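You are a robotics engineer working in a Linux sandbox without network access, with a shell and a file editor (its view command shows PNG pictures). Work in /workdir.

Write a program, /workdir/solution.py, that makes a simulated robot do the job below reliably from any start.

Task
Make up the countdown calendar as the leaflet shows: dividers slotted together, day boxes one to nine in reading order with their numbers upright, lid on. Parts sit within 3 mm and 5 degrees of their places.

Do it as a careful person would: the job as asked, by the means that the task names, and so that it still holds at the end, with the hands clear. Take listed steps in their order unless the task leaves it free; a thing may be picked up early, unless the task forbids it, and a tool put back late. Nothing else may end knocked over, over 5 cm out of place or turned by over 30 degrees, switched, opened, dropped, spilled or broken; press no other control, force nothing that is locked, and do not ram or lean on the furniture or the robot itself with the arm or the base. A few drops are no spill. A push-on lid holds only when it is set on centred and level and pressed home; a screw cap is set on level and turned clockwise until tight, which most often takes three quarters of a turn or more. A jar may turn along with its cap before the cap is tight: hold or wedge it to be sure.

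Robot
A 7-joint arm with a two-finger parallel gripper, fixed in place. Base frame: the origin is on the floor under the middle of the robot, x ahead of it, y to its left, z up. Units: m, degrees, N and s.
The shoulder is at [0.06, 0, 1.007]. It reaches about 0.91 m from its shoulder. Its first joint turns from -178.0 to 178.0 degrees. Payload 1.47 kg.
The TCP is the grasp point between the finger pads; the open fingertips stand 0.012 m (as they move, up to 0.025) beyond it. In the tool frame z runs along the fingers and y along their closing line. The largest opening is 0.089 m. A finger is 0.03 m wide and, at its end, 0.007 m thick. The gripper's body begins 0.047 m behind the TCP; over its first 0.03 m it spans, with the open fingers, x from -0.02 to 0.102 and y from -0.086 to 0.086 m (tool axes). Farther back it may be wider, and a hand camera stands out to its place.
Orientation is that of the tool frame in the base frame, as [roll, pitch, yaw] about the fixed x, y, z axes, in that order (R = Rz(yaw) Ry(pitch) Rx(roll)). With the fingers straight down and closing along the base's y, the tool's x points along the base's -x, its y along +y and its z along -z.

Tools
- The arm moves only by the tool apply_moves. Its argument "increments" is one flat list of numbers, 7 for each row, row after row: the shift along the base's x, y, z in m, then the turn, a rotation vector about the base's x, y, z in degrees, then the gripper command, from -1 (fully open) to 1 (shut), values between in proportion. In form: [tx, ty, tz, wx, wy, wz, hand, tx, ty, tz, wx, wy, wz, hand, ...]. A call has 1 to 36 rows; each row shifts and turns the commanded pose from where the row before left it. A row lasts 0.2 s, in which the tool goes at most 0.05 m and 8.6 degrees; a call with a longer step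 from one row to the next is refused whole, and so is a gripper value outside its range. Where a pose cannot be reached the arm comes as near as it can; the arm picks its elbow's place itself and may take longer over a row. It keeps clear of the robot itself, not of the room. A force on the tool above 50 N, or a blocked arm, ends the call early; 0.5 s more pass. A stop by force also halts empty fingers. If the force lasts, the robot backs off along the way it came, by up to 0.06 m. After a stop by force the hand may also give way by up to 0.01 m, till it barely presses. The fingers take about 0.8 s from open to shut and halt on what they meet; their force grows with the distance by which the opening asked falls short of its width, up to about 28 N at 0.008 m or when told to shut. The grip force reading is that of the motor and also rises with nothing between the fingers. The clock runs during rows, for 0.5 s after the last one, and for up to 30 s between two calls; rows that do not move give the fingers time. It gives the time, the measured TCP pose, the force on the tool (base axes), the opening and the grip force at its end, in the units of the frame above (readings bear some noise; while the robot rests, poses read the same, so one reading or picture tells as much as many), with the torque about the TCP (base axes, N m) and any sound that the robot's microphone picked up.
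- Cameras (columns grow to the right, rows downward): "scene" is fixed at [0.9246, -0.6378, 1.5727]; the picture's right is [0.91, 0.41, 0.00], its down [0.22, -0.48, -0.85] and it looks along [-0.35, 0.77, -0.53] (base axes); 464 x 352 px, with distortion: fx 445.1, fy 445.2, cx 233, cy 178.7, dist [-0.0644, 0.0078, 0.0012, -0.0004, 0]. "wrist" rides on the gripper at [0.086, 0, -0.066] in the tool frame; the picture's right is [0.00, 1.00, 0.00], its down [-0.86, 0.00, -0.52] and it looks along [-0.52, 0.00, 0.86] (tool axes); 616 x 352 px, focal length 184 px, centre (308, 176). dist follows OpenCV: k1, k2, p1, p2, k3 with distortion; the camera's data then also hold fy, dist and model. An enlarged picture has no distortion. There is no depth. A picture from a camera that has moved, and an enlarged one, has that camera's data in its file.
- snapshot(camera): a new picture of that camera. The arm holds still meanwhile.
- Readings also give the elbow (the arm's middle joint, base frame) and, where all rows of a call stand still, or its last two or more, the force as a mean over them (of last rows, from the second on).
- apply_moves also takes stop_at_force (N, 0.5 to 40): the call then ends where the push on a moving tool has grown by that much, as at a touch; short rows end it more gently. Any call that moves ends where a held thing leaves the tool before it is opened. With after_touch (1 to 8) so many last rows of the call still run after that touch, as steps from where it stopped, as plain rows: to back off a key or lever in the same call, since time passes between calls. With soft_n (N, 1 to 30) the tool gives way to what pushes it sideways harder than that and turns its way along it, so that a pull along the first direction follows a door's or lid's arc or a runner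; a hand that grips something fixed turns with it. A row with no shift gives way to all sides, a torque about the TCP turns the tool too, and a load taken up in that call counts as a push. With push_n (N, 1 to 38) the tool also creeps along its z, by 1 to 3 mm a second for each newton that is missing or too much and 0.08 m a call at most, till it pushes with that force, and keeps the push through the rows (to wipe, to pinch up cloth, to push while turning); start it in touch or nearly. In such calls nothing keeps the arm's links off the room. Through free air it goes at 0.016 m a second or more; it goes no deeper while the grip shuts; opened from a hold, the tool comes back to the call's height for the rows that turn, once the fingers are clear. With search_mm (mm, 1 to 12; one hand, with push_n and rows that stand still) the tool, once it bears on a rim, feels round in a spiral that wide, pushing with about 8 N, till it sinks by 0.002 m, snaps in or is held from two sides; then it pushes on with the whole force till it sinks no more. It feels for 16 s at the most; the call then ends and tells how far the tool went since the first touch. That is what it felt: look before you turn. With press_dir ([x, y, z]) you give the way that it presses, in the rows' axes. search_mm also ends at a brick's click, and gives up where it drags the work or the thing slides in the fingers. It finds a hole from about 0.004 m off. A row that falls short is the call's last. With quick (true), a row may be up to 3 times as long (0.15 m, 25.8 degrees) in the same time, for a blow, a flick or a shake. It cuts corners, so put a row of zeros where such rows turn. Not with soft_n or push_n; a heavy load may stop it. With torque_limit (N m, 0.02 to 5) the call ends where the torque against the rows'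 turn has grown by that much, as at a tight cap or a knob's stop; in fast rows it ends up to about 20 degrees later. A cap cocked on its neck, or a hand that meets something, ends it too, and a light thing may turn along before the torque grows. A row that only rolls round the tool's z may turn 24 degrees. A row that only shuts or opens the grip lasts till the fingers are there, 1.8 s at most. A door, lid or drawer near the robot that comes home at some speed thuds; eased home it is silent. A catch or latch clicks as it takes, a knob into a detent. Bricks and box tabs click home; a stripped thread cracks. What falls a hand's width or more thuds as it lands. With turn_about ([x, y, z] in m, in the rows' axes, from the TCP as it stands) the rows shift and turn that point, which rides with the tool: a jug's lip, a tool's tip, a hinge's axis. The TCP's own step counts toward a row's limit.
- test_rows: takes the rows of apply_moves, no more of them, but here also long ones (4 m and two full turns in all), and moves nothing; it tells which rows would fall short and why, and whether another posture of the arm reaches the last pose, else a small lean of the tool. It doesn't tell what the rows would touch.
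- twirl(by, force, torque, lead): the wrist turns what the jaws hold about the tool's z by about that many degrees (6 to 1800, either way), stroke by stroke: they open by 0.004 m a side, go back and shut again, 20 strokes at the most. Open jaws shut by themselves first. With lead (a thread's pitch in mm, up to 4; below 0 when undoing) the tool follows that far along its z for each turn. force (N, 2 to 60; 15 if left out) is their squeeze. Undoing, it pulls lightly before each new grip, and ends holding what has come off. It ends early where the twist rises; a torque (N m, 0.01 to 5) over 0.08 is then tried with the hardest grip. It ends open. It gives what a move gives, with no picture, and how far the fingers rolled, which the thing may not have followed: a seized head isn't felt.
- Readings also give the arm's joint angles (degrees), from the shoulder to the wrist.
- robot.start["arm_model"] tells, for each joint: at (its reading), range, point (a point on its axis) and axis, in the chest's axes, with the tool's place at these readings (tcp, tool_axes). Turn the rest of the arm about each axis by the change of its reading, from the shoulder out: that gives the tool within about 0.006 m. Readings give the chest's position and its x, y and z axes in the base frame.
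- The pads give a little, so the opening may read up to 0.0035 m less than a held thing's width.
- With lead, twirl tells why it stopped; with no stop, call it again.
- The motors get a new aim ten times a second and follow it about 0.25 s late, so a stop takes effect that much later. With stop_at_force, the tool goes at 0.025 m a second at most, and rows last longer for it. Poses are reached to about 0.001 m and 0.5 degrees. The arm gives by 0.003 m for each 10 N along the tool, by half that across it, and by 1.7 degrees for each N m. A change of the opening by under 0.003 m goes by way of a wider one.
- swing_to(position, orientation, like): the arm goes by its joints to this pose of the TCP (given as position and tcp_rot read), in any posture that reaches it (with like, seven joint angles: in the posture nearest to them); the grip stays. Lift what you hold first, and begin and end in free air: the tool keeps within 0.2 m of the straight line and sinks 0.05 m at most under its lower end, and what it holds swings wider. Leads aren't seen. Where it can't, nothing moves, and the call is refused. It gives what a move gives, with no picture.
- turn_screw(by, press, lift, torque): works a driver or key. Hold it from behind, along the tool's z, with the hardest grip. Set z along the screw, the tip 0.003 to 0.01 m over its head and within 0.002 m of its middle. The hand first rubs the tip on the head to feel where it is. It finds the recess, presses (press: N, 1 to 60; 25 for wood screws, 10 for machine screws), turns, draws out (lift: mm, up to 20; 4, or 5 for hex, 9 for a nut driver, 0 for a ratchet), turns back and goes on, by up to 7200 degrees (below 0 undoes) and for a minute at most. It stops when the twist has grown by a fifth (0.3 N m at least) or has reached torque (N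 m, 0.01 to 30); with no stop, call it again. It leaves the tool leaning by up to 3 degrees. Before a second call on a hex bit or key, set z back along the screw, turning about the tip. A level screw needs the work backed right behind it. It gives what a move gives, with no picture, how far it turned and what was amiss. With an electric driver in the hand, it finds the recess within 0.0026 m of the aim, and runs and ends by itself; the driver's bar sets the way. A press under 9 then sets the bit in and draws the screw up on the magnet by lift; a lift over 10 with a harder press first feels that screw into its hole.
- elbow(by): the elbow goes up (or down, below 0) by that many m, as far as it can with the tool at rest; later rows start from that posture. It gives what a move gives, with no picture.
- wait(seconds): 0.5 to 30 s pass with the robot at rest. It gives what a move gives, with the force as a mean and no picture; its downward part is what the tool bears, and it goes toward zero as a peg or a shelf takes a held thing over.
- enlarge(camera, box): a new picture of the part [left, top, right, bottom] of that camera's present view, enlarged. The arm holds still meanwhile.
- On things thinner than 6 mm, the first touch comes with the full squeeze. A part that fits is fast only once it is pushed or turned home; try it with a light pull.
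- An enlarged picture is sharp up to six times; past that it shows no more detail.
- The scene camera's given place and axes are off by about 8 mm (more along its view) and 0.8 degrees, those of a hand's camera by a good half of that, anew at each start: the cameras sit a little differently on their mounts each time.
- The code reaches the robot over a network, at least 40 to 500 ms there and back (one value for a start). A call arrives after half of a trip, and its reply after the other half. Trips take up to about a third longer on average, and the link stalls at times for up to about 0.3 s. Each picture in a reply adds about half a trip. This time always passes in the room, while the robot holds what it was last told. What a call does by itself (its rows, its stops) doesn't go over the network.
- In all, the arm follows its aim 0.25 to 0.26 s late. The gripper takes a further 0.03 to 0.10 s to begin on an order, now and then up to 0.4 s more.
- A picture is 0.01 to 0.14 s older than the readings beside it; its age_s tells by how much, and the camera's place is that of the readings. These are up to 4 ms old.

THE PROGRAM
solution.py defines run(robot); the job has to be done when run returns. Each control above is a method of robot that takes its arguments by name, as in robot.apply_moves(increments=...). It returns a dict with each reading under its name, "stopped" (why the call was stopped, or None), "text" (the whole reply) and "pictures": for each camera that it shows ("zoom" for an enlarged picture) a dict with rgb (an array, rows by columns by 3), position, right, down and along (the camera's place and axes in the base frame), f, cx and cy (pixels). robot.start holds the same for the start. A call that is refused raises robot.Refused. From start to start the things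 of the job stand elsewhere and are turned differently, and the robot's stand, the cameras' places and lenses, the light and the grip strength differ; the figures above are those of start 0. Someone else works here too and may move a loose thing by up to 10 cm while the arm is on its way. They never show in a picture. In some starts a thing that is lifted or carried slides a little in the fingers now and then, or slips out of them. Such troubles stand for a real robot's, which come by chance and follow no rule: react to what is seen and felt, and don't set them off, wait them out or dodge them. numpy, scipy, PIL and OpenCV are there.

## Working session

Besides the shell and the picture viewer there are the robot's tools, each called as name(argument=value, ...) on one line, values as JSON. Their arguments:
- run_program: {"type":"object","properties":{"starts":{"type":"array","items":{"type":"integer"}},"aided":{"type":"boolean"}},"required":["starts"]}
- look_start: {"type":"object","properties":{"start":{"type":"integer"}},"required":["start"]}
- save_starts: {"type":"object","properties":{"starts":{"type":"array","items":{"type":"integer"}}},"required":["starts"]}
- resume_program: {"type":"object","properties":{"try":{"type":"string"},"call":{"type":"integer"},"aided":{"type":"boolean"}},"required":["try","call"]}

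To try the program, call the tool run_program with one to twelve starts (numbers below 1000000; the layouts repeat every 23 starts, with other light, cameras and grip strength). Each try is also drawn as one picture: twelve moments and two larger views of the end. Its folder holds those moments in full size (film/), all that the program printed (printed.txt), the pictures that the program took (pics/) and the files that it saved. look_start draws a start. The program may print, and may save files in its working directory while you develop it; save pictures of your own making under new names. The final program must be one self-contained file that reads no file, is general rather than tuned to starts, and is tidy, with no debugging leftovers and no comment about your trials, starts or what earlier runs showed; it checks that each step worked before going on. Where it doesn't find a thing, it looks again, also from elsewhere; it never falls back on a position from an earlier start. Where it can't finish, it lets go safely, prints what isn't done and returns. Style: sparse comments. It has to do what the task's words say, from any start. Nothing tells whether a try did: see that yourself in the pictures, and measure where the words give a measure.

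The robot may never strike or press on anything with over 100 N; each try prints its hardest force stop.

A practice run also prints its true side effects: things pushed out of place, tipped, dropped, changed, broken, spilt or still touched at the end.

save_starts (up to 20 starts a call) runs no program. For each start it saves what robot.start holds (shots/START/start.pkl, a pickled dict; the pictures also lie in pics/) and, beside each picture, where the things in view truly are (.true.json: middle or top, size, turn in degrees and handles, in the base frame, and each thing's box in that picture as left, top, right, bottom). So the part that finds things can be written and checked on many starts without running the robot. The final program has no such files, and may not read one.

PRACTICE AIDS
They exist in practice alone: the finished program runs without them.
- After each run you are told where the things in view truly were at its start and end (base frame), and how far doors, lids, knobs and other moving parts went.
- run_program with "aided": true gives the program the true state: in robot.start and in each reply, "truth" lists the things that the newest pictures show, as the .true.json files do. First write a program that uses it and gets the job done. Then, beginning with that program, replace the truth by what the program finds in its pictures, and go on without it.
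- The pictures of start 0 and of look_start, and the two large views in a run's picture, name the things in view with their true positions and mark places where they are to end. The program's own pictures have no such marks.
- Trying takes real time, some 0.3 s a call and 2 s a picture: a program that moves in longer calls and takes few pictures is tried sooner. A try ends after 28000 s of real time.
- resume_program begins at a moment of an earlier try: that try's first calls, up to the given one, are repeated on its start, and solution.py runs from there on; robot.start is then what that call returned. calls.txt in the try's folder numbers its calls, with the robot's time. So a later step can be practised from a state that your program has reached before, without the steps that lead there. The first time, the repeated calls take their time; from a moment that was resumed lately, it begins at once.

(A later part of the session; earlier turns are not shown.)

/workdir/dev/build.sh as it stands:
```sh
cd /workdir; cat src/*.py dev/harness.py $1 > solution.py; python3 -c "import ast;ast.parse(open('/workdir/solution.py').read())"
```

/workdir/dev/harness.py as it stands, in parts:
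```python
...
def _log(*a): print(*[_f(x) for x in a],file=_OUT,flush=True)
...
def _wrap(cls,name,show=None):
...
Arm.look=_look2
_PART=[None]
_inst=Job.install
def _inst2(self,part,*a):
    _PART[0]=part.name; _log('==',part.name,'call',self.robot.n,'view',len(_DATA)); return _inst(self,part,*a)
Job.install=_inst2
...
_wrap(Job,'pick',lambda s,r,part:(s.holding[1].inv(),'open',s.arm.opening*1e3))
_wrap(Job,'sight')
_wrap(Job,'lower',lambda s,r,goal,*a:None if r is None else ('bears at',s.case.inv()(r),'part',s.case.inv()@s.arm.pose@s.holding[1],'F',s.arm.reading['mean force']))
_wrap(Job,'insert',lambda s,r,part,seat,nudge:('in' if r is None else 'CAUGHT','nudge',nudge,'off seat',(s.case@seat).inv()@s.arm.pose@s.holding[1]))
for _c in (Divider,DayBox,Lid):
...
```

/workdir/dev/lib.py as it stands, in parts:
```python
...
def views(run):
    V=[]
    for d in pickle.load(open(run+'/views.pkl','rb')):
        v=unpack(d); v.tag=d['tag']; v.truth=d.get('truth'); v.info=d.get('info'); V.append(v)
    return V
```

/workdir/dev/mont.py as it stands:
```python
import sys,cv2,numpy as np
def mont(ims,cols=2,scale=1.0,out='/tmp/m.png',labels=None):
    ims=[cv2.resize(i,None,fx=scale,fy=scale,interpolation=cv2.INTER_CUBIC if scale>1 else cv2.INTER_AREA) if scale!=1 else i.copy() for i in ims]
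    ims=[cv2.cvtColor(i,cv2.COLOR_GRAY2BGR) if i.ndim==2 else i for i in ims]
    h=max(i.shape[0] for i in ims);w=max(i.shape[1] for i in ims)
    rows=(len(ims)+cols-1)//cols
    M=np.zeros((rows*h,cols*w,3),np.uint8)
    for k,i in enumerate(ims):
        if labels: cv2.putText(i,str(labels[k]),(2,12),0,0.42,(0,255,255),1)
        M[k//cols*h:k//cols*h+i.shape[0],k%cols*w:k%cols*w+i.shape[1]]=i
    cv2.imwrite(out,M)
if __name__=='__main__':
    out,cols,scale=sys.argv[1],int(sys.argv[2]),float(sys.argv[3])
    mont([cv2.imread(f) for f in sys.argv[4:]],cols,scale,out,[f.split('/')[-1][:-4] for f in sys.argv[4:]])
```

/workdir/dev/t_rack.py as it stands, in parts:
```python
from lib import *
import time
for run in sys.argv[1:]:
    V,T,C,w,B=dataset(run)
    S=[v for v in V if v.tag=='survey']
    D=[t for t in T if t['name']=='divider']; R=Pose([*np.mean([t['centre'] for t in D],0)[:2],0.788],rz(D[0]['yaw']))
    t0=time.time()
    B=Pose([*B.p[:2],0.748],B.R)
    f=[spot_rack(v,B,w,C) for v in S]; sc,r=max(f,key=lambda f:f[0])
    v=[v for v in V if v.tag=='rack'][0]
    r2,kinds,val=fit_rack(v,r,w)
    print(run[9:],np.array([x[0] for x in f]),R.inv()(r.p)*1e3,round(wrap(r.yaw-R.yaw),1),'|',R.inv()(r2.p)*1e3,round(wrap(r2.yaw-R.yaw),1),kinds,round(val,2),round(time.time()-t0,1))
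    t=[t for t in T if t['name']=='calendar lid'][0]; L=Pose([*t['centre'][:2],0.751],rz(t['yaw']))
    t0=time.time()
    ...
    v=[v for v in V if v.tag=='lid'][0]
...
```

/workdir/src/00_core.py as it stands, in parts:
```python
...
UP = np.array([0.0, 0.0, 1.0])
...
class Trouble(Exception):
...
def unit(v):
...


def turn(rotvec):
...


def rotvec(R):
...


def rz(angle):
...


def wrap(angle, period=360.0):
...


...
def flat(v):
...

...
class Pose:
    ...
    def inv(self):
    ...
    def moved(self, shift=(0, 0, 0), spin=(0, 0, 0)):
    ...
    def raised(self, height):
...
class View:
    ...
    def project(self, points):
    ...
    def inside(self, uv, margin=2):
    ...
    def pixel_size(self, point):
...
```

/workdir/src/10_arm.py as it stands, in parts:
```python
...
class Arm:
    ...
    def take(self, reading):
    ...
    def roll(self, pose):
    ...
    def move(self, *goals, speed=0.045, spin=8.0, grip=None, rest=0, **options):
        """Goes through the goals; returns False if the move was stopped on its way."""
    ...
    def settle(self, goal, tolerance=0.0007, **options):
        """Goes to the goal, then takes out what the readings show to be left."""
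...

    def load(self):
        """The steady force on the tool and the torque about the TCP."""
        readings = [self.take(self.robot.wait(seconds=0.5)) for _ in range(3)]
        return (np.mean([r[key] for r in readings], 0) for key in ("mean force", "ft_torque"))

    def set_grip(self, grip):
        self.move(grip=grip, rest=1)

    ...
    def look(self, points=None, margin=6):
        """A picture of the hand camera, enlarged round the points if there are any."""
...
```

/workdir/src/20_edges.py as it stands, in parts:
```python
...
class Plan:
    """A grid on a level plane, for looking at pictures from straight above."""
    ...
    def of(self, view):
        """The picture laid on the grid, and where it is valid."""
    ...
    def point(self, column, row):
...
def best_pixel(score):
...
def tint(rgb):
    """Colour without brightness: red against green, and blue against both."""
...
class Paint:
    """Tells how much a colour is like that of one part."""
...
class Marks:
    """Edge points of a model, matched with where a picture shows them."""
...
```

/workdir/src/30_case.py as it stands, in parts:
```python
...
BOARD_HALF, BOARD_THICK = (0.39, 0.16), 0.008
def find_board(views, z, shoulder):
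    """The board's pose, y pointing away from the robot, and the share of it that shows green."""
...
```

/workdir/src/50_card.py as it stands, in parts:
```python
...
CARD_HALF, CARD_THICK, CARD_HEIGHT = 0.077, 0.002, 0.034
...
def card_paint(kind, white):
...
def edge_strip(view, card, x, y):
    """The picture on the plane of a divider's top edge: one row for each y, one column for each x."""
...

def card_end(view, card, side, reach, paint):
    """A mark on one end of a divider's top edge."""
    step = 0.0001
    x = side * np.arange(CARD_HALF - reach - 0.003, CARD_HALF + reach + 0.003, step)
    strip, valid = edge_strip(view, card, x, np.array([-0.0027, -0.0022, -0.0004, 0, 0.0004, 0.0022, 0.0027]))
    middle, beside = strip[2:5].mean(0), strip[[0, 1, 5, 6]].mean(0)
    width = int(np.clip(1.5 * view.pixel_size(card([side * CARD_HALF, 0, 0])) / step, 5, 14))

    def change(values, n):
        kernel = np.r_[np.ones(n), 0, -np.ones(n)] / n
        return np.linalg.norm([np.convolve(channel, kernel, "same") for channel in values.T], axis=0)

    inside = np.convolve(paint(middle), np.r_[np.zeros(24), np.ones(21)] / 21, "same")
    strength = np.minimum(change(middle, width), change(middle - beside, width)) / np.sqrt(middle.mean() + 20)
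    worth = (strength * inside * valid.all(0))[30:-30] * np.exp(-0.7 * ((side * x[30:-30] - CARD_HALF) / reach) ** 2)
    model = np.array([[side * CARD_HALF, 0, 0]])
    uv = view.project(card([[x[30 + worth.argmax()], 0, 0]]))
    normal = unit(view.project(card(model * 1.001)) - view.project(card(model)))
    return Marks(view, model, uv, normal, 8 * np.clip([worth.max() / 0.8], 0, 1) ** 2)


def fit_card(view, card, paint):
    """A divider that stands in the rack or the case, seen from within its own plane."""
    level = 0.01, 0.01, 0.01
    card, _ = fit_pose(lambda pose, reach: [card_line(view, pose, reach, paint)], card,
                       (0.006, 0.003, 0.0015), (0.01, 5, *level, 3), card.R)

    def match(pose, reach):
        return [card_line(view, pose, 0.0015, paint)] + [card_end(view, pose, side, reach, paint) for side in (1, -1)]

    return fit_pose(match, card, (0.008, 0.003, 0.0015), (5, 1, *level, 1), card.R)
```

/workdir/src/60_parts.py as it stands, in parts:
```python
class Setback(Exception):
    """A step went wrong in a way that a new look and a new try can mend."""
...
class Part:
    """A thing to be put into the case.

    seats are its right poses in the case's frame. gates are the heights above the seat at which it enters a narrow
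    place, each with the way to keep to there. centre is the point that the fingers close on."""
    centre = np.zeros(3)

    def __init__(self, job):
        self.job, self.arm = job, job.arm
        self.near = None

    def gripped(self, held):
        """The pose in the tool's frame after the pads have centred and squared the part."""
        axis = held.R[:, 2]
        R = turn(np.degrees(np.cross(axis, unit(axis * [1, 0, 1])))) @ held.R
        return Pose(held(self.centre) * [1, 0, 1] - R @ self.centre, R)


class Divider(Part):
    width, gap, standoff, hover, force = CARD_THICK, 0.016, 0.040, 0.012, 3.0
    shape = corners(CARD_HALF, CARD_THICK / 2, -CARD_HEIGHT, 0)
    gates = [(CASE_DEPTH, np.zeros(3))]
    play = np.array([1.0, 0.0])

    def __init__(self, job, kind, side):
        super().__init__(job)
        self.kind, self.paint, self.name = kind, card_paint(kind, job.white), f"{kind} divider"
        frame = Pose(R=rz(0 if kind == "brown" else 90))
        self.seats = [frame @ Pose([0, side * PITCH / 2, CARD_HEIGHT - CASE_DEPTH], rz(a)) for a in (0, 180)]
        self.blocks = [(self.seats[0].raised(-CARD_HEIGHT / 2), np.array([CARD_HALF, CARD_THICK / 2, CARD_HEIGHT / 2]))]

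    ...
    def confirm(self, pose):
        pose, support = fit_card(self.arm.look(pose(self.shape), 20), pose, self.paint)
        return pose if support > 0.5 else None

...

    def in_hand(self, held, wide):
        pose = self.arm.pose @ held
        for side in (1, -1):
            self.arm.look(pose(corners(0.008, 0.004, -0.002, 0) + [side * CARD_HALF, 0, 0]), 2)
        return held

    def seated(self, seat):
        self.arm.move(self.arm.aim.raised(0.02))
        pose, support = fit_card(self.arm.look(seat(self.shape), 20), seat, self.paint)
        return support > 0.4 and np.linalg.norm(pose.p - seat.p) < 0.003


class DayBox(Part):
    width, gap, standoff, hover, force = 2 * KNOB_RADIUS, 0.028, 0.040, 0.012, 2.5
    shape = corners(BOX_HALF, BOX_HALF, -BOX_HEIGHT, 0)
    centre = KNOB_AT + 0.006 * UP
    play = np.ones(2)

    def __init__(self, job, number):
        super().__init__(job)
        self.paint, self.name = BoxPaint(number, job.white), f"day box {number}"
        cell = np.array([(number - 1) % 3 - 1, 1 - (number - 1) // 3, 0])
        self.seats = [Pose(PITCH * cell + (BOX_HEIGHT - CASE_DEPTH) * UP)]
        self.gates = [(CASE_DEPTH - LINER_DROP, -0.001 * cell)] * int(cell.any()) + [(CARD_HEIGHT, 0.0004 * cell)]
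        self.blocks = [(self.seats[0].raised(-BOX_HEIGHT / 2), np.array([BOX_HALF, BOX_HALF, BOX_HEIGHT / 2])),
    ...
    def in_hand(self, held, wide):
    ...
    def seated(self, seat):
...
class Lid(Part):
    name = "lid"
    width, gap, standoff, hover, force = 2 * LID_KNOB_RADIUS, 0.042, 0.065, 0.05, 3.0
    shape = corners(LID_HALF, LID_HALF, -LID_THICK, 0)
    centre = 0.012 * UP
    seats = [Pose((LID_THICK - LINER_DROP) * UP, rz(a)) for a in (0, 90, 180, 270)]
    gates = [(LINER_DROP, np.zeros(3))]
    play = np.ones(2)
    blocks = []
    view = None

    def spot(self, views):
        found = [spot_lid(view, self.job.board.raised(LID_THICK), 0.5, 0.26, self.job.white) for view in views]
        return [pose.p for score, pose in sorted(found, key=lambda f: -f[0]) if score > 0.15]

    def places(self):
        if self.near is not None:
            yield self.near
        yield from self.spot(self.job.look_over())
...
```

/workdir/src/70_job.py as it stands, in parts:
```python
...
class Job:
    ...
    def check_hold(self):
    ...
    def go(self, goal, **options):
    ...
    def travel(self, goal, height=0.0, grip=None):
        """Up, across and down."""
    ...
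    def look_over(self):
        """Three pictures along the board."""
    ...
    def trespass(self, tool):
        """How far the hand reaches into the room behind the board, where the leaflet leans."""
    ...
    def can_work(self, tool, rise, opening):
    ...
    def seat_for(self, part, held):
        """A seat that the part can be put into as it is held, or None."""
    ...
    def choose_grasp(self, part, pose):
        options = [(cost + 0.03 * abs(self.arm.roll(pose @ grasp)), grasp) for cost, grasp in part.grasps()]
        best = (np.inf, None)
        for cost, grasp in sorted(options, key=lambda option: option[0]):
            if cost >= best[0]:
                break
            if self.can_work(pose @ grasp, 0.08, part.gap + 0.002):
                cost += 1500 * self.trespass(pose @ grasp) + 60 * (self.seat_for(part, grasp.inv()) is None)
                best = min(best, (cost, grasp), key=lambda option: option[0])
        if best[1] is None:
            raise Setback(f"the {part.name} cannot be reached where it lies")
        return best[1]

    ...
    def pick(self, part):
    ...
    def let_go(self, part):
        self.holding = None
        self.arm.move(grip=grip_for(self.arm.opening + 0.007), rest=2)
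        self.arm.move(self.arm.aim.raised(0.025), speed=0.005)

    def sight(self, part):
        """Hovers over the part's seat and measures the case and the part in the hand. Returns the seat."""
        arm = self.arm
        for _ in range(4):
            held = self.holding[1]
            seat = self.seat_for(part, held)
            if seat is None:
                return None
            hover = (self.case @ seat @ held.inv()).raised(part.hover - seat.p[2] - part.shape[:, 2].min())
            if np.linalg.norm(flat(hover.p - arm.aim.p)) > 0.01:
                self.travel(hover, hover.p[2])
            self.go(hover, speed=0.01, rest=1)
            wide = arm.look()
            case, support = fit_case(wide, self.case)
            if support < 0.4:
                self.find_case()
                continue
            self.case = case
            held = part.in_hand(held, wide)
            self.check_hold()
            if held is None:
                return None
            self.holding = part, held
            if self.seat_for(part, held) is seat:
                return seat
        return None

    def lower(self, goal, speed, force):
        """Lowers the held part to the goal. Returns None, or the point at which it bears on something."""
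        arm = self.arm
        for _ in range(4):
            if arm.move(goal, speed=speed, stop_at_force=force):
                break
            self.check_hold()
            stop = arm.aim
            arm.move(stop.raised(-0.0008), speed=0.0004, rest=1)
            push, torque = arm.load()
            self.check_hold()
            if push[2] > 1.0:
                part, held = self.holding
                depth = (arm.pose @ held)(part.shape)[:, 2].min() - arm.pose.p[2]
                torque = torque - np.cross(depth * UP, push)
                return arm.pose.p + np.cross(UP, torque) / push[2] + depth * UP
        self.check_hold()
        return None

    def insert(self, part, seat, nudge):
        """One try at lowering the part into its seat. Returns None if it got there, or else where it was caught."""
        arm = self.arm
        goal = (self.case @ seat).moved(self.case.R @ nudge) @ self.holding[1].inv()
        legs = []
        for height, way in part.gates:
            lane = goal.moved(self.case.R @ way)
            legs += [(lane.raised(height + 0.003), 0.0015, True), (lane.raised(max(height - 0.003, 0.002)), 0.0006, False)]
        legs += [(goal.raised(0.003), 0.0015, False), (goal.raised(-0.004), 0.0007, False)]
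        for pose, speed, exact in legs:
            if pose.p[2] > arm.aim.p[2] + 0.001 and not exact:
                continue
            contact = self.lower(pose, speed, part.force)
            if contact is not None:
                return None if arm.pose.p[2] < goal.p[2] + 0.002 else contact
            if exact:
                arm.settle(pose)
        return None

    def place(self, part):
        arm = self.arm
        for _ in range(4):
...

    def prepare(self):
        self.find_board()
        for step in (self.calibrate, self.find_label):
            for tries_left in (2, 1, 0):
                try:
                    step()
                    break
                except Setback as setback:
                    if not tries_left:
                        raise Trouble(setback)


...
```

```bash
cd /workdir && for d in runs/01*; do echo $d sol $(stat -c '%y' $d/solution.py | cut -c12-19) pics $(stat -c '%y' $d/pics | cut -c12-19) film $(stat -c '%y' $d/film | cut -c12-19) dir $(stat -c '%y' $d | cut -c12-19); done; cat runs/013_start17/printed.txt | cut -c1-160 | head -60
```

```text
runs/010_start1 sol 18:30:11 pics 18:32:08 film 18:32:19 dir 18:34:02
runs/010_start11 sol 18:30:11 pics 18:32:22 film 18:32:36 dir 18:34:16
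runs/010_start12 sol 18:29:50 pics 18:31:49 film 18:32:00 dir 18:34:27
runs/010_start15 sol 18:30:13 pics 18:32:17 film 18:32:30 dir 18:34:37
runs/010_start17 sol 18:29:52 pics 18:32:12 film 18:32:25 dir 18:37:21
runs/010_start3 sol 18:29:50 pics 18:32:00 film 18:32:12 dir 18:37:35
runs/010_start6 sol 18:29:52 pics 18:31:58 film 18:32:11 dir 18:37:53
runs/010_start8 sol 18:30:12 pics 18:32:16 film 18:32:29 dir 18:38:14
runs/011_start0 sol 18:43:25 pics 18:43:26 film 18:44:30 dir 18:44:30
runs/012_start0 sol 18:45:16 pics 18:45:18 film 18:47:03 dir 18:47:03
runs/013_start17 sol 18:48:15 pics 19:05:23 film 19:05:53 dir 19:05:53
runs/014_start17 sol 19:30:24 pics 19:40:54 film 19:44:31 dir 19:44:32
```

```bash
cd /workdir && cat > /tmp/a.py <<'E'
import sys; sys.path.insert(0,'/workdir/dev')
exec(open('/workdir/dev/lib.py').read())
V=views('runs/014_start17')
for i in (13,14,19,20,22,23,25,26,28,29):
    v=V[i]; held=Pose(*v.info['held']); pose=v.tool@held
    t=min([t for t in v.truth if t['name'].endswith('divider')],key=lambda t:np.linalg.norm(np.array(t['centre'])-pose([0,0,-.017])))
    pose=pose.moved([0,0,t['centre'][2]-pose([0,0,-.017])[2]])
    out=[]
    for x in np.arange(-0.075,0.076,0.004):
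        p=pose([x,0,0]); uv=v.project(p)
        if not v.inside(uv,8): continue
        w=0.002/v.pixel_size(p)
        r=int(round(uv[1])); row=v.rgb[r-3:r+4].mean(0)
        g=np.linalg.norm(np.diff(row,axis=0),axis=1)
        res=[]
        c=uv[0]
        best=max(((g[int(round(cc-w/2-.5))]+g[int(round(cc+w/2-.5))],cc) for cc in np.arange(c-12,c+12,.5)))[1]
        for s in(-1,1):
            k=int(round(best+s*w/2-.5)); k=k-3+np.argmax(g[k-3:k+4]); a,b,d=g[k-1:k+2]
            res.append(k+.5+.5*(a-d)/(a-2*b+d))
        out.append('%d:%.1f/%.1f'%(x*1e3,res[1]-res[0],w))
    print(i,' '.join(out))
E
python3 /tmp/a.py
```

```text
13 41:16.1/17.4 45:14.7/17.1 49:14.7/16.9 53:13.9/16.6 57:19.9/16.4 61:16.6/16.1 65:14.5/15.9 69:14.3/15.7 73:13.9/15.5
14 -75:32.1/31.9 -71:30.9/30.9
19 49:11.4/16.1 53:11.1/15.8 57:12.2/15.6 61:12.1/15.4 65:12.1/15.1 69:17.0/14.9 73:14.3/14.7
20 -75:30.7/29.9 -71:29.0/29.1 -66:28.9/28.3
22 49:11.5/16.0 53:11.3/15.8 57:12.2/15.5 61:12.1/15.3 65:11.9/15.1 69:9.6/14.9 73:17.4/14.7
23 -75:29.3/29.7 -71:29.8/28.9 -66:28.0/28.2
25 49:11.4/16.1 53:10.9/15.8 57:14.5/15.6 61:12.1/15.4 65:12.0/15.2 69:10.9/15.0 73:17.8/14.8
26 -75:30.1/30.0 -71:29.0/29.2 -66:28.6/28.4
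28 49:11.4/16.1 53:9.0/15.9 57:16.2/15.6 61:12.1/15.4 65:12.0/15.2 69:11.7/15.0 73:17.2/14.8
29 -75:30.3/30.0 -71:29.0/29.2 -66:28.9/28.4
```

```bash
cd /workdir && python3 - <<'E'
s=open('src/50_card.py').read()
a=s.index('def card_end(');b=s.index('def fit_card(')
new='''def end_strength(view, card, side, reach, paint):
    """Places on the line of a divider's top edge; how much each looks like its end, and like a crease within it."""
    ray = card.inv()(view.cam.p) - [side * CARD_HALF, 0, 0]
    stretch = np.linalg.norm(ray) / ray[2]
    x = side * (CARD_HALF + stretch * np.arange(-reach - 0.003, reach + 0.003, 0.0001))
    strip, valid = edge_strip(view, card, x, np.array([-0.0027, -0.0022, -0.0003, 0, 0.0003, 0.0022, 0.0027]))
    middle, beside = strip[2:5].mean(0), strip[[0, 1, 5, 6]].mean(0)
    n = int(np.clip(15000 * view.pixel_size(card([side * CARD_HALF, 0, 0])), 3, 14))

    def change(values):
        kernel = np.r_[np.ones(n), 0, -np.ones(n)] / n
        steps = [np.convolve(channel, kernel, "same") for channel in values.T]
        return np.linalg.norm(steps, axis=0) / np.sqrt(middle.mean() + 20)

    inside = np.convolve(paint(middle), np.r_[np.zeros(24), np.ones(21)] / 21, "same") * valid.all(0)
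    end = np.minimum(change(middle), change(middle - beside)) * inside
    return x[30:-30], end[30:-30], (change(middle) * inside)[30:-30]


def card_end(view, card, side, reach, paint):
    """A mark on one end of a divider's top edge."""
    x, worth, _ = end_strength(view, card, side, reach, paint)
    worth = worth * np.exp(-0.7 * np.linspace(-1, 1, len(x)) ** 2)
    model = np.array([[side * CARD_HALF, 0, 0]])
    uv = view.project(card([[x[worth.argmax()], 0, 0]]))
    normal = unit(view.project(card(model * 1.001)) - view.project(card(model)))
    return Marks(view, model, uv, normal, 8 * np.clip([worth.max() / 0.8], 0, 1) ** 2)


'''
s=s[:a]+new+s[b:]
s+='''

def fit_held_card(views, card, paint):
    """A divider that may have slid or swung between the pads, from a picture of each end that is in sight."""
    x, z, pitch = np.meshgrid(np.arange(-6, 6.1, 0.2) / 1000, np.arange(-13, 4.1, 0.5) / 1000, np.arange(-16, 16.1, 0.2))
    cos, sin = np.cos(np.radians(pitch)), np.sin(np.radians(pitch))
    score = -0.12 * (np.abs(x) / 0.001 + np.abs(z) / np.where(z < 0, 0.006, 0.002) + np.abs(pitch) / 2)
    for side, view in views.items():
        eye = card.inv()(view.cam.p)
        places, end, crease = end_strength(view, card, side, 0.022, paint)

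        def seen_at(depth):
            along, up = x + side * CARD_HALF * cos - depth * sin, z - side * CARD_HALF * sin - depth * cos
            return side * (eye[0] + (along - eye[0]) * eye[2] / np.maximum(eye[2] - up, 0.01))

        top, bottom = seen_at(0), seen_at(CARD_HEIGHT)
        score += np.interp(np.maximum(top, bottom), side * places, np.tanh(end / 1.5), 0, 0)
        score += 0.5 * np.interp(top, side * places, np.tanh(crease), 0, 0) * (bottom > top + 0.0007)
    best = np.argmax(score)
    return card @ Pose([x.flat[best], 0, z.flat[best]], turn([0, pitch.flat[best], 0])), score.flat[best]
'''
open('src/50_card.py','w').write(s)
E
cat > /tmp/a.py <<'E'
import sys,time; sys.path.insert(0,'/workdir/dev')
exec(open('/workdir/dev/lib.py').read())
V=views('runs/014_start17')
for i in (13,19,22,25,28):
    v=V[i]; held=Pose(*v.info['held']); pose=v.tool@held
    paint=card_paint('brown',v.info['white'])
    for vs in ({1:V[i],-1:V[i+1]},{-1:V[i+1]}):
        t0=time.process_time()
        p,s=fit_held_card(vs,pose,paint)
        t=min([t for t in v.truth if t['name'].endswith('divider')],key=lambda t:np.linalg.norm(np.array(t['centre'])-pose([0,0,-.017])))
        print(i,(pose.inv()@p).p*1e3,rotvec((pose.inv()@p).R),s,'err',p.R.T@(p([0,0,-.017])-t['centre'])*1e3,'tilt',p.tilt,t['tilt'],time.process_time()-t0)
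    for side,w in ((1,V[i]),(-1,V[i+1])):
        x,e,c=end_strength(w,pose,side,.022,paint)
        pk=lambda e:[(round(x[k]*1e3,1),round(e[k],2)) for k in range(1,len(e)-1) if e[k]>.25 and e[k]==e[max(k-5,0):k+6].max()]
        print('    ',side,pk(e),pk(c))
E
python3 /tmp/a.py | sed 's/np.float64//g'; python3 dev/t_rack.py 2>&1 | tail -20
```

```text
13 [0.4 0.  0.5] [ 0.   0.2 -0. ] 2.3751513877852033 err [ 0.35 -0.05  0.12] tilt 0.1845170087010354 0 0.15418207100000014
13 [0.4 0.  0. ] [ 0.   0.2 -0. ] 1.4154724823765255 err [ 0.35 -0.05 -0.38] tilt 0.1845170087010354 0 0.0933627589999999
     1 [((37.7), (0.32)), ((44.0), (0.53)), ((50.2), (0.37)), ((59.7), (0.26)), ((64.3), (0.27)), ((77.9), (11.32))] [((36.8), (0.75)), ((44.0), (0.55)), ((46.3), (0.31)), ((50.2), (0.37)), ((52.3), (0.41)), ((59.7), (0.26)), ((64.3), (0.27)), ((77.9), (11.32))]
     -1 [((-76.5), (5.36)), ((-78.3), (4.04))] [((-76.5), (5.98)), ((-78.7), (18.94)), ((-81.9), (0.28))]
19 [ 0.8  0.  -0. ] [-0.   0.2 -0. ] 2.2756941822461507 err [0.39 0.23 5.32] tilt 0.34464321933208786 0 0.1525327139999999
19 [ 0.8  0.  -0. ] [-0.   0.2 -0. ] 1.2966431056479637 err [0.39 0.23 5.32] tilt 0.34464321933208786 0 0.0941042780000001
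     1 [((47.7), (0.26)), ((59.8), (0.3)), ((67.5), (13.95)), ((77.5), (3.68)), ((82.8), (1.27))] [((38.2), (0.26)), ((40.5), (0.26)), ((47.7), (0.26)), ((59.8), (0.3)), ((67.5), (13.95)), ((71.0), (0.42)), ((77.5), (11.67)), ((82.8), (3.14))]
     -1 [((-67.6), (0.29)), ((-76.1), (5.44)), ((-78.1), (2.38)), ((-78.9), (0.68)), ((-80.1), (0.48))] [((-67.6), (0.35)), ((-76.1), (5.72)), ((-78.1), (2.38)), ((-80.0), (4.14)), ((-83.1), (0.32))]
22 [-0.6  0.  -5. ] [ 0.  -0.4 -0. ] 2.264707762092193 err [-1.34  0.83  0.72] tilt 0.33974974848679773 1 0.15010189000000018
22 [-1.  0.  0.] [ 0.  -0.6 -0. ] 1.325700462836827 err [-1.62  0.83  5.73] tilt 0.51621238504975 1 0.09501053299999973
     1 [((41.9), (0.31)), ((48.2), (0.28)), ((59.4), (0.27)), ((61.4), (0.26)), ((67.7), (13.39)), ((71.0), (0.4)), ((72.6), (0.3)), ((75.1), (0.35)), ((80.7), (4.65)), ((86.5), (2.9))] [((39.9), (0.36)), ((42.4), (0.36)), ((48.2), (0.28)), ((57.7), (0.3)), ((59.4), (0.27)), ((61.4), (0.26)), ((67.7), (13.57)), ((70.0), (0.7)), ((73.1), (0.32)), ((74.9), (0.43)), ((80.9), (6.9)), ((83.5), (0.27)), ((86.3), (3.5))]
     -1 [((-76.1), (5.12)), ((-78.1), (2.04)), ((-79.0), (3.79))] [((-67.6), (0.26)), ((-76.1), (6.19)), ((-78.2), (3.97)), ((-79.1), (13.31)), ((-82.1), (0.51))]
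25 [0.6 0.  1.5] [ 0. -0.  0.] 2.1761079666828906 err [-0.68  0.27  6.51] tilt 0.25155523574547506 0 0.15550592200000013
25 [0.8 0.  0. ] [ 0. -0.  0.] 1.3287110800237212 err [-0.48  0.27  5.01] tilt 0.25155523574547506 0 0.0930636250000001
     1 [((38.2), (0.36)), ((50.1), (0.25)), ((53.3), (0.44)), ((61.4), (0.33)), ((68.2), (11.01)), ((72.6), (0.43)), ((81.2), (3.4)), ((86.5), (2.36))] [((36.4), (0.26)), ((38.2), (0.36)), ((50.1), (0.25)), ((53.3), (0.44)), ((61.4), (0.33)), ((68.2), (11.12)), ((72.8), (0.5)), ((74.9), (0.27)), ((81.2), (7.53)), ((86.5), (3.73))]
     -1 [((-76.1), (6.12)), ((-78.0), (2.44)), ((-79.6), (1.76))] [((-76.1), (6.62)), ((-78.0), (2.6)), ((-78.8), (1.91)), ((-79.6), (6.99)), ((-82.7), (0.3))]
28 [0.6 0.  1.5] [-0.   0.2 -0. ] 2.256953303389241 err [-0.44  0.13  6.41] tilt 0.1661827898261957 0 0.15198841600000002
28 [0.8 0.  0. ] [-0. -0.  0.] 1.3927542701182398 err [-0.15  0.13  4.91] tilt 0.13902164213717416 0 0.089143639
     1 [((42.4), (0.35)), ((48.2), (0.29)), ((55.9), (0.3)), ((60.3), (0.3)), ((67.9), (13.13)), ((71.0), (0.46)), ((80.3), (3.48)), ((85.8), (3.5))] [((38.5), (0.26)), ((42.2), (0.38)), ((48.2), (0.29)), ((55.9), (0.3)), ((60.3), (0.3)), ((67.9), (13.13)), ((71.0), (0.46)), ((72.8), (0.51)), ((80.3), (6.79)), ((82.8), (0.38)), ((85.8), (4.38))]
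     -1 [((-76.1), (5.49)), ((-78.1), (4.28))] [((-67.6), (0.33)), ((-76.1), (6.2)), ((-78.6), (16.88)), ((-81.8), (0.37))]
```

```bash
cd /workdir && python3 - <<'E'
s=open('src/50_card.py').read()
s=s.replace('''    inside = np.convolve(paint(middle), np.r_[np.zeros(24), np.ones(21)] / 21, "same") * valid.all(0)
    end = np.minimum(change(middle), change(middle - beside)) * inside
''','''    ridge = np.tanh(np.linalg.norm(middle - beside, axis=1) / np.sqrt(middle.mean() + 20) / 1.5)
    inside = np.convolve(paint(middle) * ridge, np.r_[np.zeros(24), np.ones(21)] / 21, "same") * valid.all(0)
    end = np.minimum(change(middle), change(middle - beside)) * inside
''')
s=s.replace("np.tanh(end / 1.5), 0, 0)","end / (end.max() + 0.5), 0, 0)")
s=s.replace("np.tanh(crease), 0, 0)","np.tanh(crease / 3), 0, 0)")
open('src/50_card.py','w').write(s)
E
python3 /tmp/a.py | sed 's/np.float64//g' | grep -v '^ '; cat dev/t_rack.py
```

```text
13 [0.4 0.  0.5] [ 0.   0.2 -0. ] 1.851730585407593 err [ 0.35 -0.05  0.12] tilt 0.1845170087010354 0 0.13969376099999997
13 [ 0.4  0.  -0.5] [ 0.   0.2 -0. ] 0.9760818924375098 err [ 0.35 -0.05 -0.88] tilt 0.1845170087010354 0 0.08704976499999995
19 [ 1.2  0.  -5. ] [-0.   0.4  0. ] 1.4679571127491247 err [0.75 0.23 0.32] tilt 0.3454769088784883 0 0.13769728699999995
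19 [ 1.   0.  -0.5] [-0.   0.6  0. ] 0.696264427846346 err [0.44 0.23 4.82] tilt 0.4471339335775433 0 0.08846205799999995
22 [-0.8 -0.  -5.5] [ 0.  -0.8 -0. ] 1.6914369397210292 err [-1.42  0.83  0.23] tilt 0.7053511535008625 1 0.1369816370000001
22 [0.6 0.  0. ] [-0.   2.4 -0. ] 0.9224393449836353 err [-1.21  0.83  5.68] tilt 2.5299728222770117 1 0.08527180099999998
25 [ 1.2  0.  -4.5] [-0.   0.4  0. ] 1.515936159554277 err [-0.21  0.27  0.51] tilt 0.564943358734833 0 0.13778197199999997
25 [0.8 0.  0. ] [ 0. -0.  0.] 0.7302695096409224 err [-0.48  0.27  5.01] tilt 0.25155523574547506 0 0.08656551299999982
28 [ 1.2  0.  -4.5] [-0.   0.6  0. ] 1.799186052911962 err [0.06 0.13 0.41] tilt 0.5331001848629446 0 0.13953601699999973
28 [0.8 0.  0. ] [-0.   0.2 -0. ] 0.9935139926300447 err [-0.23  0.13  4.91] tilt 0.1661827898261957 0 0.08754824900000013
from lib import *
import time
for run in sys.argv[1:]:
    V,T,C,w,B=dataset(run)
    S=[v for v in V if v.tag=='survey']
    D=[t for t in T if t['name']=='divider']; R=Pose([*np.mean([t['centre'] for t in D],0)[:2],0.788],rz(D[0]['yaw']))
    t0=time.time()
    B=Pose([*B.p[:2],0.748],B.R)
    f=[spot_rack(v,B,w,C) for v in S]; sc,r=max(f,key=lambda f:f[0])
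    v=[v for v in V if v.tag=='rack'][0]
    r2,kinds,val=fit_rack(v,r,w)
    print(run[9:],np.array([x[0] for x in f]),R.inv()(r.p)*1e3,round(wrap(r.yaw-R.yaw),1),'|',R.inv()(r2.p)*1e3,round(wrap(r2.yaw-R.yaw),1),kinds,round(val,2),round(time.time()-t0,1))
    t=[t for t in T if t['name']=='calendar lid'][0]; L=Pose([*t['centre'][:2],0.751],rz(t['yaw']))
    t0=time.time()
    f=[spot_lid(v,B.raised(0.003),0.45,0.2,w) for v in S]; sc,l=max(f,key=lambda f:f[0])
    v=[v for v in V if v.tag=='lid'][0]
    sc2,l2=spot_lid(v,l,0.02,0.02,w); l3,sup=fit_lid([v],l2,w)
    print('    lid',np.array([x[0] for x in f]),L.inv()(l.p)*1e3,round(wrap(l.yaw-L.yaw,90),1),'|',round(sc2,2),L.inv()(l3.p)*1e3,round(wrap(l3.yaw-L.yaw,90),1),'tilt',round(l3.tilt,1),t['tilt'],round(sup,2),round(time.time()-t0,1))
```

```bash
cd /workdir && ls shots/5 shots/5/pics; python3 -c "
import json,glob
for f in glob.glob('shots/5/pics/*scene.true.json'):
    d=json.load(open(f)); print(type(d)); 
    for t in (d if isinstance(d,list) else d['things']): print(t)
" | cut -c1-260; python3 -c "
import pickle
d=pickle.load(open('runs/014_start17/views.pkl','rb'))
for t in d[1]['truth']: print(t)
" | cut -c1-260 | head -8
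```

```text
shots/5:
pics
start.pkl

shots/5/pics:
000_scene.json
000_scene.png
000_scene.true.json
000_wrist.json
000_wrist.png
000_wrist.true.json
<class 'dict'>
{'name': 'calendar case', 'centre': [0.463, 0.279, 0.779], 'size': [0.166, 0.166, 0.062], 'yaw': -45.0, 'tilt': 0, 'foot_top_z': [0.748, 0.81], 'box': [194, 141, 257, 202]}
{'name': 'divider', 'centre': [0.329, 0.449, 0.771], 'size': [0.154, 0.002, 0.034], 'yaw': -45.0, 'tilt': 0, 'foot_top_z': [0.754, 0.788], 'box': [194, 115, 213, 146]}
{'name': 'divider', 'centre': [0.385, 0.506, 0.771], 'size': [0.154, 0.002, 0.034], 'yaw': -45.0, 'tilt': 0, 'foot_top_z': [0.754, 0.788], 'box': [211, 108, 230, 139]}
{'name': 'divider', 'centre': [0.301, 0.421, 0.771], 'size': [0.154, 0.002, 0.034], 'yaw': -45.0, 'tilt': 0, 'foot_top_z': [0.754, 0.788], 'box': [185, 120, 204, 151]}
{'name': 'divider', 'centre': [0.357, 0.477, 0.771], 'size': [0.154, 0.002, 0.034], 'yaw': -45.0, 'tilt': 0, 'foot_top_z': [0.754, 0.788], 'box': [202, 112, 222, 142]}
{'name': 'day box', 'centre': [0.542, -0.011, 0.77], 'size': [0.046, 0.046, 0.045], 'yaw': -28.0, 'tilt': 0, 'foot_top_z': [0.748, 0.793], 'box': [216, 241, 236, 263]}
{'name': 'day box', 'centre': [0.423, 0.641, 0.762], 'size': [0.046, 0.046, 0.045], 'yaw': 46.0, 'tilt': 0, 'foot_top_z': [0.74, 0.785], 'box': [230, 97, 244, 113]}
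{'name': 'day box', 'centre': [0.613, 0.23, 0.77], 'size': [0.046, 0.046, 0.045], 'yaw': 21.0, 'tilt': 0, 'foot_top_z': [0.748, 0.793], 'box': [255, 185, 270, 201]}
{'name': 'day box', 'centre': [0.086, 0.464, 0.769], 'size': [0.046, 0.046, 0.045], 'yaw': -18.0, 'tilt': 14, 'foot_top_z': [0.74, 0.798], 'box': [140, 111, 158, 126]}
{'name': 'day box', 'centre': [0.626, -0.086, 0.77], 'size': [0.046, 0.046, 0.045], 'yaw': -14.0, 'tilt': 0, 'foot_top_z': [0.748, 0.793], 'box': [236, 272, 256, 294]}
{'name': 'day box', 'centre': [0.489, 0.097, 0.77], 'size': [0.046, 0.046, 0.045], 'yaw': 160.0, 'tilt': 0, 'foot_top_z': [0.748, 0.793], 'box': [209, 208, 228, 228]}
{'name': 'day box', 'centre': [0.33, 0.213, 0.77], 'size': [0.046, 0.046, 0.045], 'yaw': -67.0, 'tilt': 0, 'foot_top_z': [0.748, 0.793], 'box': [178, 172, 192, 188]}
{'name': 'day box', 'centre': [0.376, 0.133, 0.77], 'size': [0.046, 0.046, 0.045], 'yaw': -121.0, 'tilt': 0, 'foot_top_z': [0.748, 0.793], 'box': [181, 192, 199, 212]}
{'name': 'day box', 'centre': [0.204, 0.335, 0.77], 'size': [0.046, 0.046, 0.045], 'yaw': 70.0, 'tilt': 0, 'foot_top_z': [0.748, 0.793], 'box': [156, 139, 173, 156]}
{'name': 'calendar lid', 'centre': [0.742, 0.139, 0.76], 'size': [0.154, 0.154, 0.025], 'yaw': 34.0, 'tilt': 0, 'foot_top_z': [0.748, 0.773], 'box': [264, 200, 325, 254]}
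{'name': 'calendar case', 'centre': [0.534, 0.209, 0.779], 'size': [0.166, 0.166, 0.062], 'yaw': -45.0, 'tilt': 0, 'foot_top_z': [0.748, 0.81]}
{'name': 'divider', 'centre': [0.4, 0.378, 0.771], 'size': [0.154, 0.002, 0.034], 'yaw': -45.0, 'tilt': 0, 'foot_top_z': [0.754, 0.788]}
{'name': 'divider', 'centre': [0.456, 0.435, 0.771], 'size': [0.154, 0.002, 0.034], 'yaw': -45.0, 'tilt': 0, 'foot_top_z': [0.754, 0.788]}
{'name': 'divider', 'centre': [0.371, 0.35, 0.771], 'size': [0.154, 0.002, 0.034], 'yaw': -45.0, 'tilt': 0, 'foot_top_z': [0.754, 0.788]}
{'name': 'divider', 'centre': [0.428, 0.407, 0.771], 'size': [0.154, 0.002, 0.034], 'yaw': -45.0, 'tilt': 0, 'foot_top_z': [0.754, 0.788]}
{'name': 'day box', 'centre': [0.389, 0.089, 0.769], 'size': [0.046, 0.046, 0.045], 'yaw': -97.0, 'tilt': 14, 'foot_top_z': [0.74, 0.799]}
{'name': 'day box', 'centre': [0.364, 0.518, 0.77], 'size': [0.046, 0.046, 0.045], 'yaw': 178.0, 'tilt': 0, 'foot_top_z': [0.748, 0.793]}
{'name': 'day box', 'centre': [0.733, 0.197, 0.77], 'size': [0.046, 0.046, 0.045], 'yaw': 33.0, 'tilt': 0, 'foot_top_z': [0.748, 0.793]}
```

```bash
cd /workdir && cat > dev/t_plan.py <<'E'
from lib import *
import time
class R: pass
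for s in map(int,sys.argv[1:]):
    r=R(); r.start=pickle.load(open(f'/workdir/shots/{s}/start.pkl','rb'))
    d=json.load(open(f'/workdir/shots/{s}/pics/000_scene.true.json')); T=[v for v in d.values() if isinstance(v,list) and v and isinstance(v[0],dict) and 'centre' in v[0]][0]
    j=Job(r); j.white=np.zeros(2); j.find_board(); j.board.p[2]=0.748
    c=[t for t in T if t['name']=='calendar case'][0]; j.case=Pose([*c['centre'][:2],0.81],rz(c['yaw']))
    out=[];t0=time.time()
    def test(part,pose):
        try: g=j.choose_grasp(part,pose)
        except Setback: return 'X'
        lean=np.degrees(np.arccos(-g.R[2,2]))
        return '%d%s'%(round(lean),'' if j.seat_for(part,g.inv()) is not None else '!')
    D=sorted([t for t in T if t['name']=='divider'],key=lambda t:j.board.inv()(t['centre'])[1])
    parts=[Divider(j,k,sd) for k in('brown','grey') for sd in(1,-1)]
    for p,k in zip(parts,(1,3,0,2)):
        if len(D)==4: out.append(test(p,Pose([*D[k]['centre'][:2],0.788],rz(D[k]['yaw']))))
        j.blocks+=p.blocks
    out.append('|')
    B=[t for t in T if t['name']=='day box']
    res=[[] for _ in B]
    for n in (1,3,5,7,9):
        p=DayBox(j,n)
        for k,t in enumerate(B): res[k].append(test(p,Pose([*t['centre'][:2],t['centre'][2]+.0098],rz(t['yaw']))))
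        j.blocks+=p.blocks
    out+=[x[0] if len(set(x))==1 else '/'.join(x) for x in res]
    L=[t for t in T if t['name']=='calendar lid']
    out+=['|']+[test(Lid(j),Pose([*t['centre'][:2],0.753],rz(t['yaw']))) for t in L]
    print(s,'case r=%.2f yaw%d'%(np.hypot(j.case.p[0]-.06,j.case.p[1]),wrap(j.case.yaw-j.board.yaw)),' '.join(out),'%.0fs'%(time.time()-t0),flush=True)
E
cd dev; (python3 t_plan.py 0 1 2 3 4 5 6 7 8 9 10 11 > /tmp/p1 2>&1 &  python3 t_plan.py 12 13 14 15 16 17 18 19 20 21 22 > /tmp/p2 2>&1; wait); cat /tmp/p1 /tmp/p2
```

```text
0 case r=0.59 yaw-1 0 16 0 0 | 0 0 6/10/6/6/6 0 0 0 0 0 18!/18!/18/20/20 | 12 24s
1 case r=0.59 yaw1 0 25 0 10 | 0 6 0 0 0 0 0 24!/24!/30/24/42 | 0 13s
2 case r=0.54 yaw-1 0 0 0 0 | 0 0 0 0 0 0 0 0 24 | 0 9s
3 case r=0.51 yaw-1 0 0 0 0 | 0 24 0 0 0 0 0 0 18 | 0 13s
4 case r=0.47 yaw0 0 0 0 0 | 0 0 0 6 20 0 0 0 0 | 0 14s
5 case r=0.49 yaw-1 0 0 0 0 | 0 24/24/10/10/10 0 0 0 0 0 0 0 | 0 12s
6 case r=0.42 yaw0 0 0 0 0 | 0 0 0 0 0 0 0 0 0 | 0 8s
7 case r=0.53 yaw0 0 0 0 0 | 0 0 0 0 0 0 0 0 0 | 0 8s
8 case r=0.51 yaw-1 0 0 0 0 | 0 0 0 0 0 0 0 0 18/36/18/18!/18! | 0 9s
9 case r=0.49 yaw1 0 0 0 0 | 0 0 0 0 0 10 0 0 0 | 0 10s
10 case r=0.46 yaw-7 0 0 0 0 | 0 0 0 0 10 0 0 0 | 0 9s
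11 case r=0.48 yaw170 0 0 0 0 | 0 0 0 0 0 0 0 0 18 | 0 9s
12 case r=0.56 yaw-172 0 25 0 10 | 0 0 0 0 0 24/24/20/18/20 0 36/6/10/10/12 0 | 0 24s
13 case r=0.53 yaw-1 0 0 0 0 | 0 0 0 0 0 12/12/10/12/6 0 0 30/30/24/30/30 | 0 19s
14 case r=0.49 yaw0 0 0 0 0 | 0 0/0/0/10/10 0 0 0 0 0 0 0 | 0 22s
15 case r=0.48 yaw0 0 0 0 0 | 0 0 6 0 0 0 0 10/6/6/6/6 0 | 0 10s
16 case r=0.54 yaw73 0 0 0 0 | 0 0 0 6 6 18/6/0/10/6 0 0 0 | 0 10s
17 case r=0.52 yaw-1 0 0 0 0 | 0 0 0 0 0 0 0 0 0 | 12 11s
18 case r=0.64 yaw7 0 11 0 5 | 0 0 0 0 0 0 6 0 0 | 0 8s
19 case r=0.51 yaw-85 0 11 0 0 | 0 0 0 0 0 0 0 0 36/18!/20/36/18! | 6 10s
20 case r=0.62 yaw-8 0 0 0 0 | 0 0 0 0 0 0 0 0 0 | 6 9s
21 case r=0.52 yaw97 0 0 0 0 | 0 0 0 12!/12/12/12/12 0 0 0 10/20/10/10/20 0 | 0 8s
22 case r=0.55 yaw0 0 0 0 0 | 0 12 0 0 0 0 0 0 0 | 6 9s
```

```bash
cd /workdir && python3 - <<'E'
s=open('src/60_parts.py').read()
old=s[s.index('    def in_hand(self, held, wide):\n        pose = self.arm.pose @ held'):s.index('    def seated(self, seat):\n        self.arm.move(self.arm.aim.raised(0.02))')]
new='''    def in_hand(self, held, wide):
        pose = self.arm.pose @ held
        ends = {side: pose([[side * CARD_HALF, 0, 0]]) for side in (1, -1)}
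        views = {side: self.arm.look(end) for side, end in ends.items() if wide.project(end)[0, 1] < 0.88 * wide.size[1]}
        pose, score = fit_held_card(views, pose, self.paint)
        return self.arm.pose.inv() @ pose if score > 0.3 else held

'''
s=s.replace(old,new)
s=s.replace("    centre = np.zeros(3)\n\n    def __init__","    centre = np.zeros(3)\n    slack = 0.011\n\n    def __init__")
s=s.replace("    blocks = []\n    view = None\n","    slack = 0.0025\n    blocks = []\n    view = None\n")
s=s.replace('''centre is the point that the fingers close on."""''','''slack is how far above its seat it may touch down and still be in.
    centre is the point that the fingers close on."""''')
open('src/60_parts.py','w').write(s)

s=open('src/10_arm.py').read()
old=s[s.index('    def load(self):'):s.index('    def set_grip')]
new='''    def torque(self):
        return np.mean([self.take(self.robot.wait(seconds=0.5))["ft_torque"] for _ in range(3)], 0)

'''
s=s.replace(old,new)
open('src/10_arm.py','w').write(s)

s=open('src/70_job.py').read()
s=s.replace("60 * (self.seat_for","22 * (self.seat_for")
old=s[s.index('    def lower(self'):s.index('    def prepare(self)')]
new='''    def lower(self, goal, speed, force):
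        """Lowers the held part to the goal. Returns the force on it if it comes to bear on something, or None."""
        arm = self.arm
        for _ in range(5):
            if arm.move(goal, speed=speed, stop_at_force=force):
                break
            self.check_hold()
            arm.move(arm.aim.raised(-0.0008), rest=5)
            self.check_hold()
            push = np.array(arm.reading["mean force"])
            if push[2] > 1.0 + 0.4 * np.linalg.norm(push[:2]):
                return push
            goal = goal.moved(0.00015 * flat(push))
        self.check_hold()
        return None

    def insert(self, part, seat, nudge):
        """One try at lowering the part into its seat. Returns None if it got there, or else the force that stopped it."""
        arm = self.arm
        goal = (self.case @ seat).moved(self.case.R @ nudge) @ self.holding[1].inv()
        legs = []
        for height, way in part.gates:
            lane = goal.moved(self.case.R @ way)
            legs += [(lane.raised(height + 0.003), 0.003, True), (lane.raised(max(height - 0.003, 0.002)), 0.0008, False)]
        legs += [(goal.raised(0.004), 0.0025, False), (goal.raised(-0.005), 0.001, False)]
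        for pose, speed, exact in legs:
            if pose.p[2] > arm.aim.p[2] + 0.001 and not exact:
                continue
            push = self.lower(pose, speed, part.force)
            if push is not None:
                return None if arm.pose.p[2] < goal.p[2] + part.slack else push
            if exact:
                arm.settle(pose)
        return None

    def caught_side(self, part, seat, push):
        """The side or corner at which the part bears, in its own frame."""
        arm = self.arm
        depth = (arm.pose @ self.holding[1])(part.shape)[:, 2].min() - arm.pose.p[2]
        torque = arm.torque() - np.cross(depth * UP, push)
        side = (self.case @ seat).inv()(arm.pose.p + np.cross(UP, torque) / push[2]) * part.play
        return np.where(np.abs(side) > 0.45 * np.abs(side).max(), np.sign(side), 0)

    def place(self, part):
        """Puts the held part into its seat and returns that seat's pose."""
        arm = self.arm
        for _ in range(3):
            seat = self.sight(part)
            if seat is None:
                break
            nudge = np.zeros(3)
            for _ in range(3):
                push = self.insert(part, seat, nudge)
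                if push is None:
                    self.let_go(part)
                    return self.case @ seat
                nudge = nudge - 0.0008 * seat.R @ self.caught_side(part, seat, push)
                self.go(arm.aim.raised(0.004), speed=0.002)
        self.put_aside()
        raise Setback(f"the {part.name} has to be grasped anew")

    def free_spots(self, radius):
        """Bare places on the board within easy reach, best first."""
        plan = Plan(self.board, *BOARD_HALF, 0.004)
        pictures = [plan.of(view) for view in self.look_over()]
        colours = tint(np.vstack([image[valid] for image, valid in pictures]))
        paint = Paint(np.median(colours[colours[:, 0] - self.white[0] < -0.15], 0), 0.2)
        bare = sum(valid * (paint(image) - 0.6) for image, valid in pictures) > 0
        room = cv2.distanceTransform(np.pad(bare, 1).astype(np.uint8), cv2.DIST_L2, 3)[1:-1, 1:-1] * plan.step
        span = np.linalg.norm((plan.points - self.arm.shoulder)[..., :2], axis=-1)
        score = np.minimum(room, radius + 0.02) - 0.5 * np.maximum(np.abs(span - 0.48) - 0.08, 0) - 0.01 * span
        for _ in range(8):
            _, where = best_pixel(score)
            yield plan.point(*where)
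            cv2.circle(score, where, 8, -1, -1)

    def put_aside(self):
        """Sets the held part down on the board."""
        part, held = self.holding
        for spot in self.free_spots(np.linalg.norm(part.shape[0, :2])):
            top = spot - part.shape[:, 2].min() * UP
            tools = [Pose(top, rz(a)) @ held.inv() for a in range(0, 360, 20)]
            tools = [tool for tool in tools if self.can_work(tool, 0.08, part.gap) and not self.trespass(tool)]
            if tools:
                tool = min(tools, key=lambda tool: abs(self.arm.roll(tool)))
                self.travel(tool.raised(0.06))
                if self.lower(tool.raised(0.012), 0.005, 4) is None:
                    self.lower(tool.raised(-0.012), 0.0015, 3)
                    self.let_go(part)
                    part.near = top
                    return
        raise Trouble(f"there is no room to set the {part.name} down")

    def install(self, part):
        for _ in range(6):
            try:
                if self.holding is None:
                    self.pick(part)
                seat = self.place(part)
                part.near = seat.p
                if part.seated(seat):
                    self.blocks += part.blocks
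                    return
                print(f"the {part.name} does not sit right")
            except Setback as setback:
                print(setback)
        raise Trouble(f"the {part.name} could not be put in its place")

'''
s=s.replace(old,new)
s=s.replace('''        self.arm.move(self.arm.aim.raised(0.025), speed=0.005)
''','''        self.arm.move(self.arm.aim.raised(0.012), speed=0.004)
        self.arm.move(self.arm.aim.raised(0.035), speed=0.02, rest=1)
''')
s=s.replace('''            self.holding = part, held
            if self.seat_for''','''            self.holding = part, held
            if self.seat_for''')
open('src/70_job.py','w').write(s)
s=open('src/60_parts.py').read()
s=s.replace("play = np.array([1.0, 0.0])","play = np.array([1, 0, 0])").replace("play = np.ones(2)","play = np.array([1, 1, 0])")
s=s.replace("        self.arm.move(self.arm.aim.raised(0.02))\n        pose, support = fit_card","        pose, support = fit_card")
open('src/60_parts.py','w').write(s)

s=open('dev/harness.py').read()
s=s.replace('''_log('==',part.name,'call',self.robot.n,'view',len(_DATA)); return _inst(self,part,*a)''','''_log('==',part.name,'call',self.robot.n,'view',len(_DATA),'t',self.arm.reading['clock'])
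    try: return _inst(self,part,*a)
    except Trouble:
        if not _GO_ON: raise
        _log('XX FAILED',part.name)''')
s=s.replace("_PART=[None]\n","_PART=[None];_GO_ON=True\n")
s=s.replace("('bears at',s.case.inv()(r),'part',s.case.inv()@s.arm.pose@s.holding[1],'F',s.arm.reading['mean force'])","('bears: part',s.case.inv()@s.arm.pose@s.holding[1],'F',r/1e3)")
s=s.replace("_wrap(Job,'sight')","_wrap(Job,'sight')\n_wrap(Job,'put_aside',lambda s,r:('done',))\n_wrap(Job,'caught_side',lambda s,r,*a:(r/1e3,))")
open('dev/harness.py','w').write(s)
E
sh dev/build.sh; grep -n "clock" runs/002_start1/* 2>/dev/null | head -2; python3 -c "
import pickle
d=pickle.load(open('/workdir/shots/5/start.pkl','rb')); print(d.keys())"
```

```text
dict_keys(['stopped', 'text', 'clock', 'position', 'tcp_rot', 'contact_force', 'ft_torque', 'opening', 'gripper_force', 'joint angles', 'elbow', 'chest position', 'chest axes', 'pictures', 'arm_model'])
```

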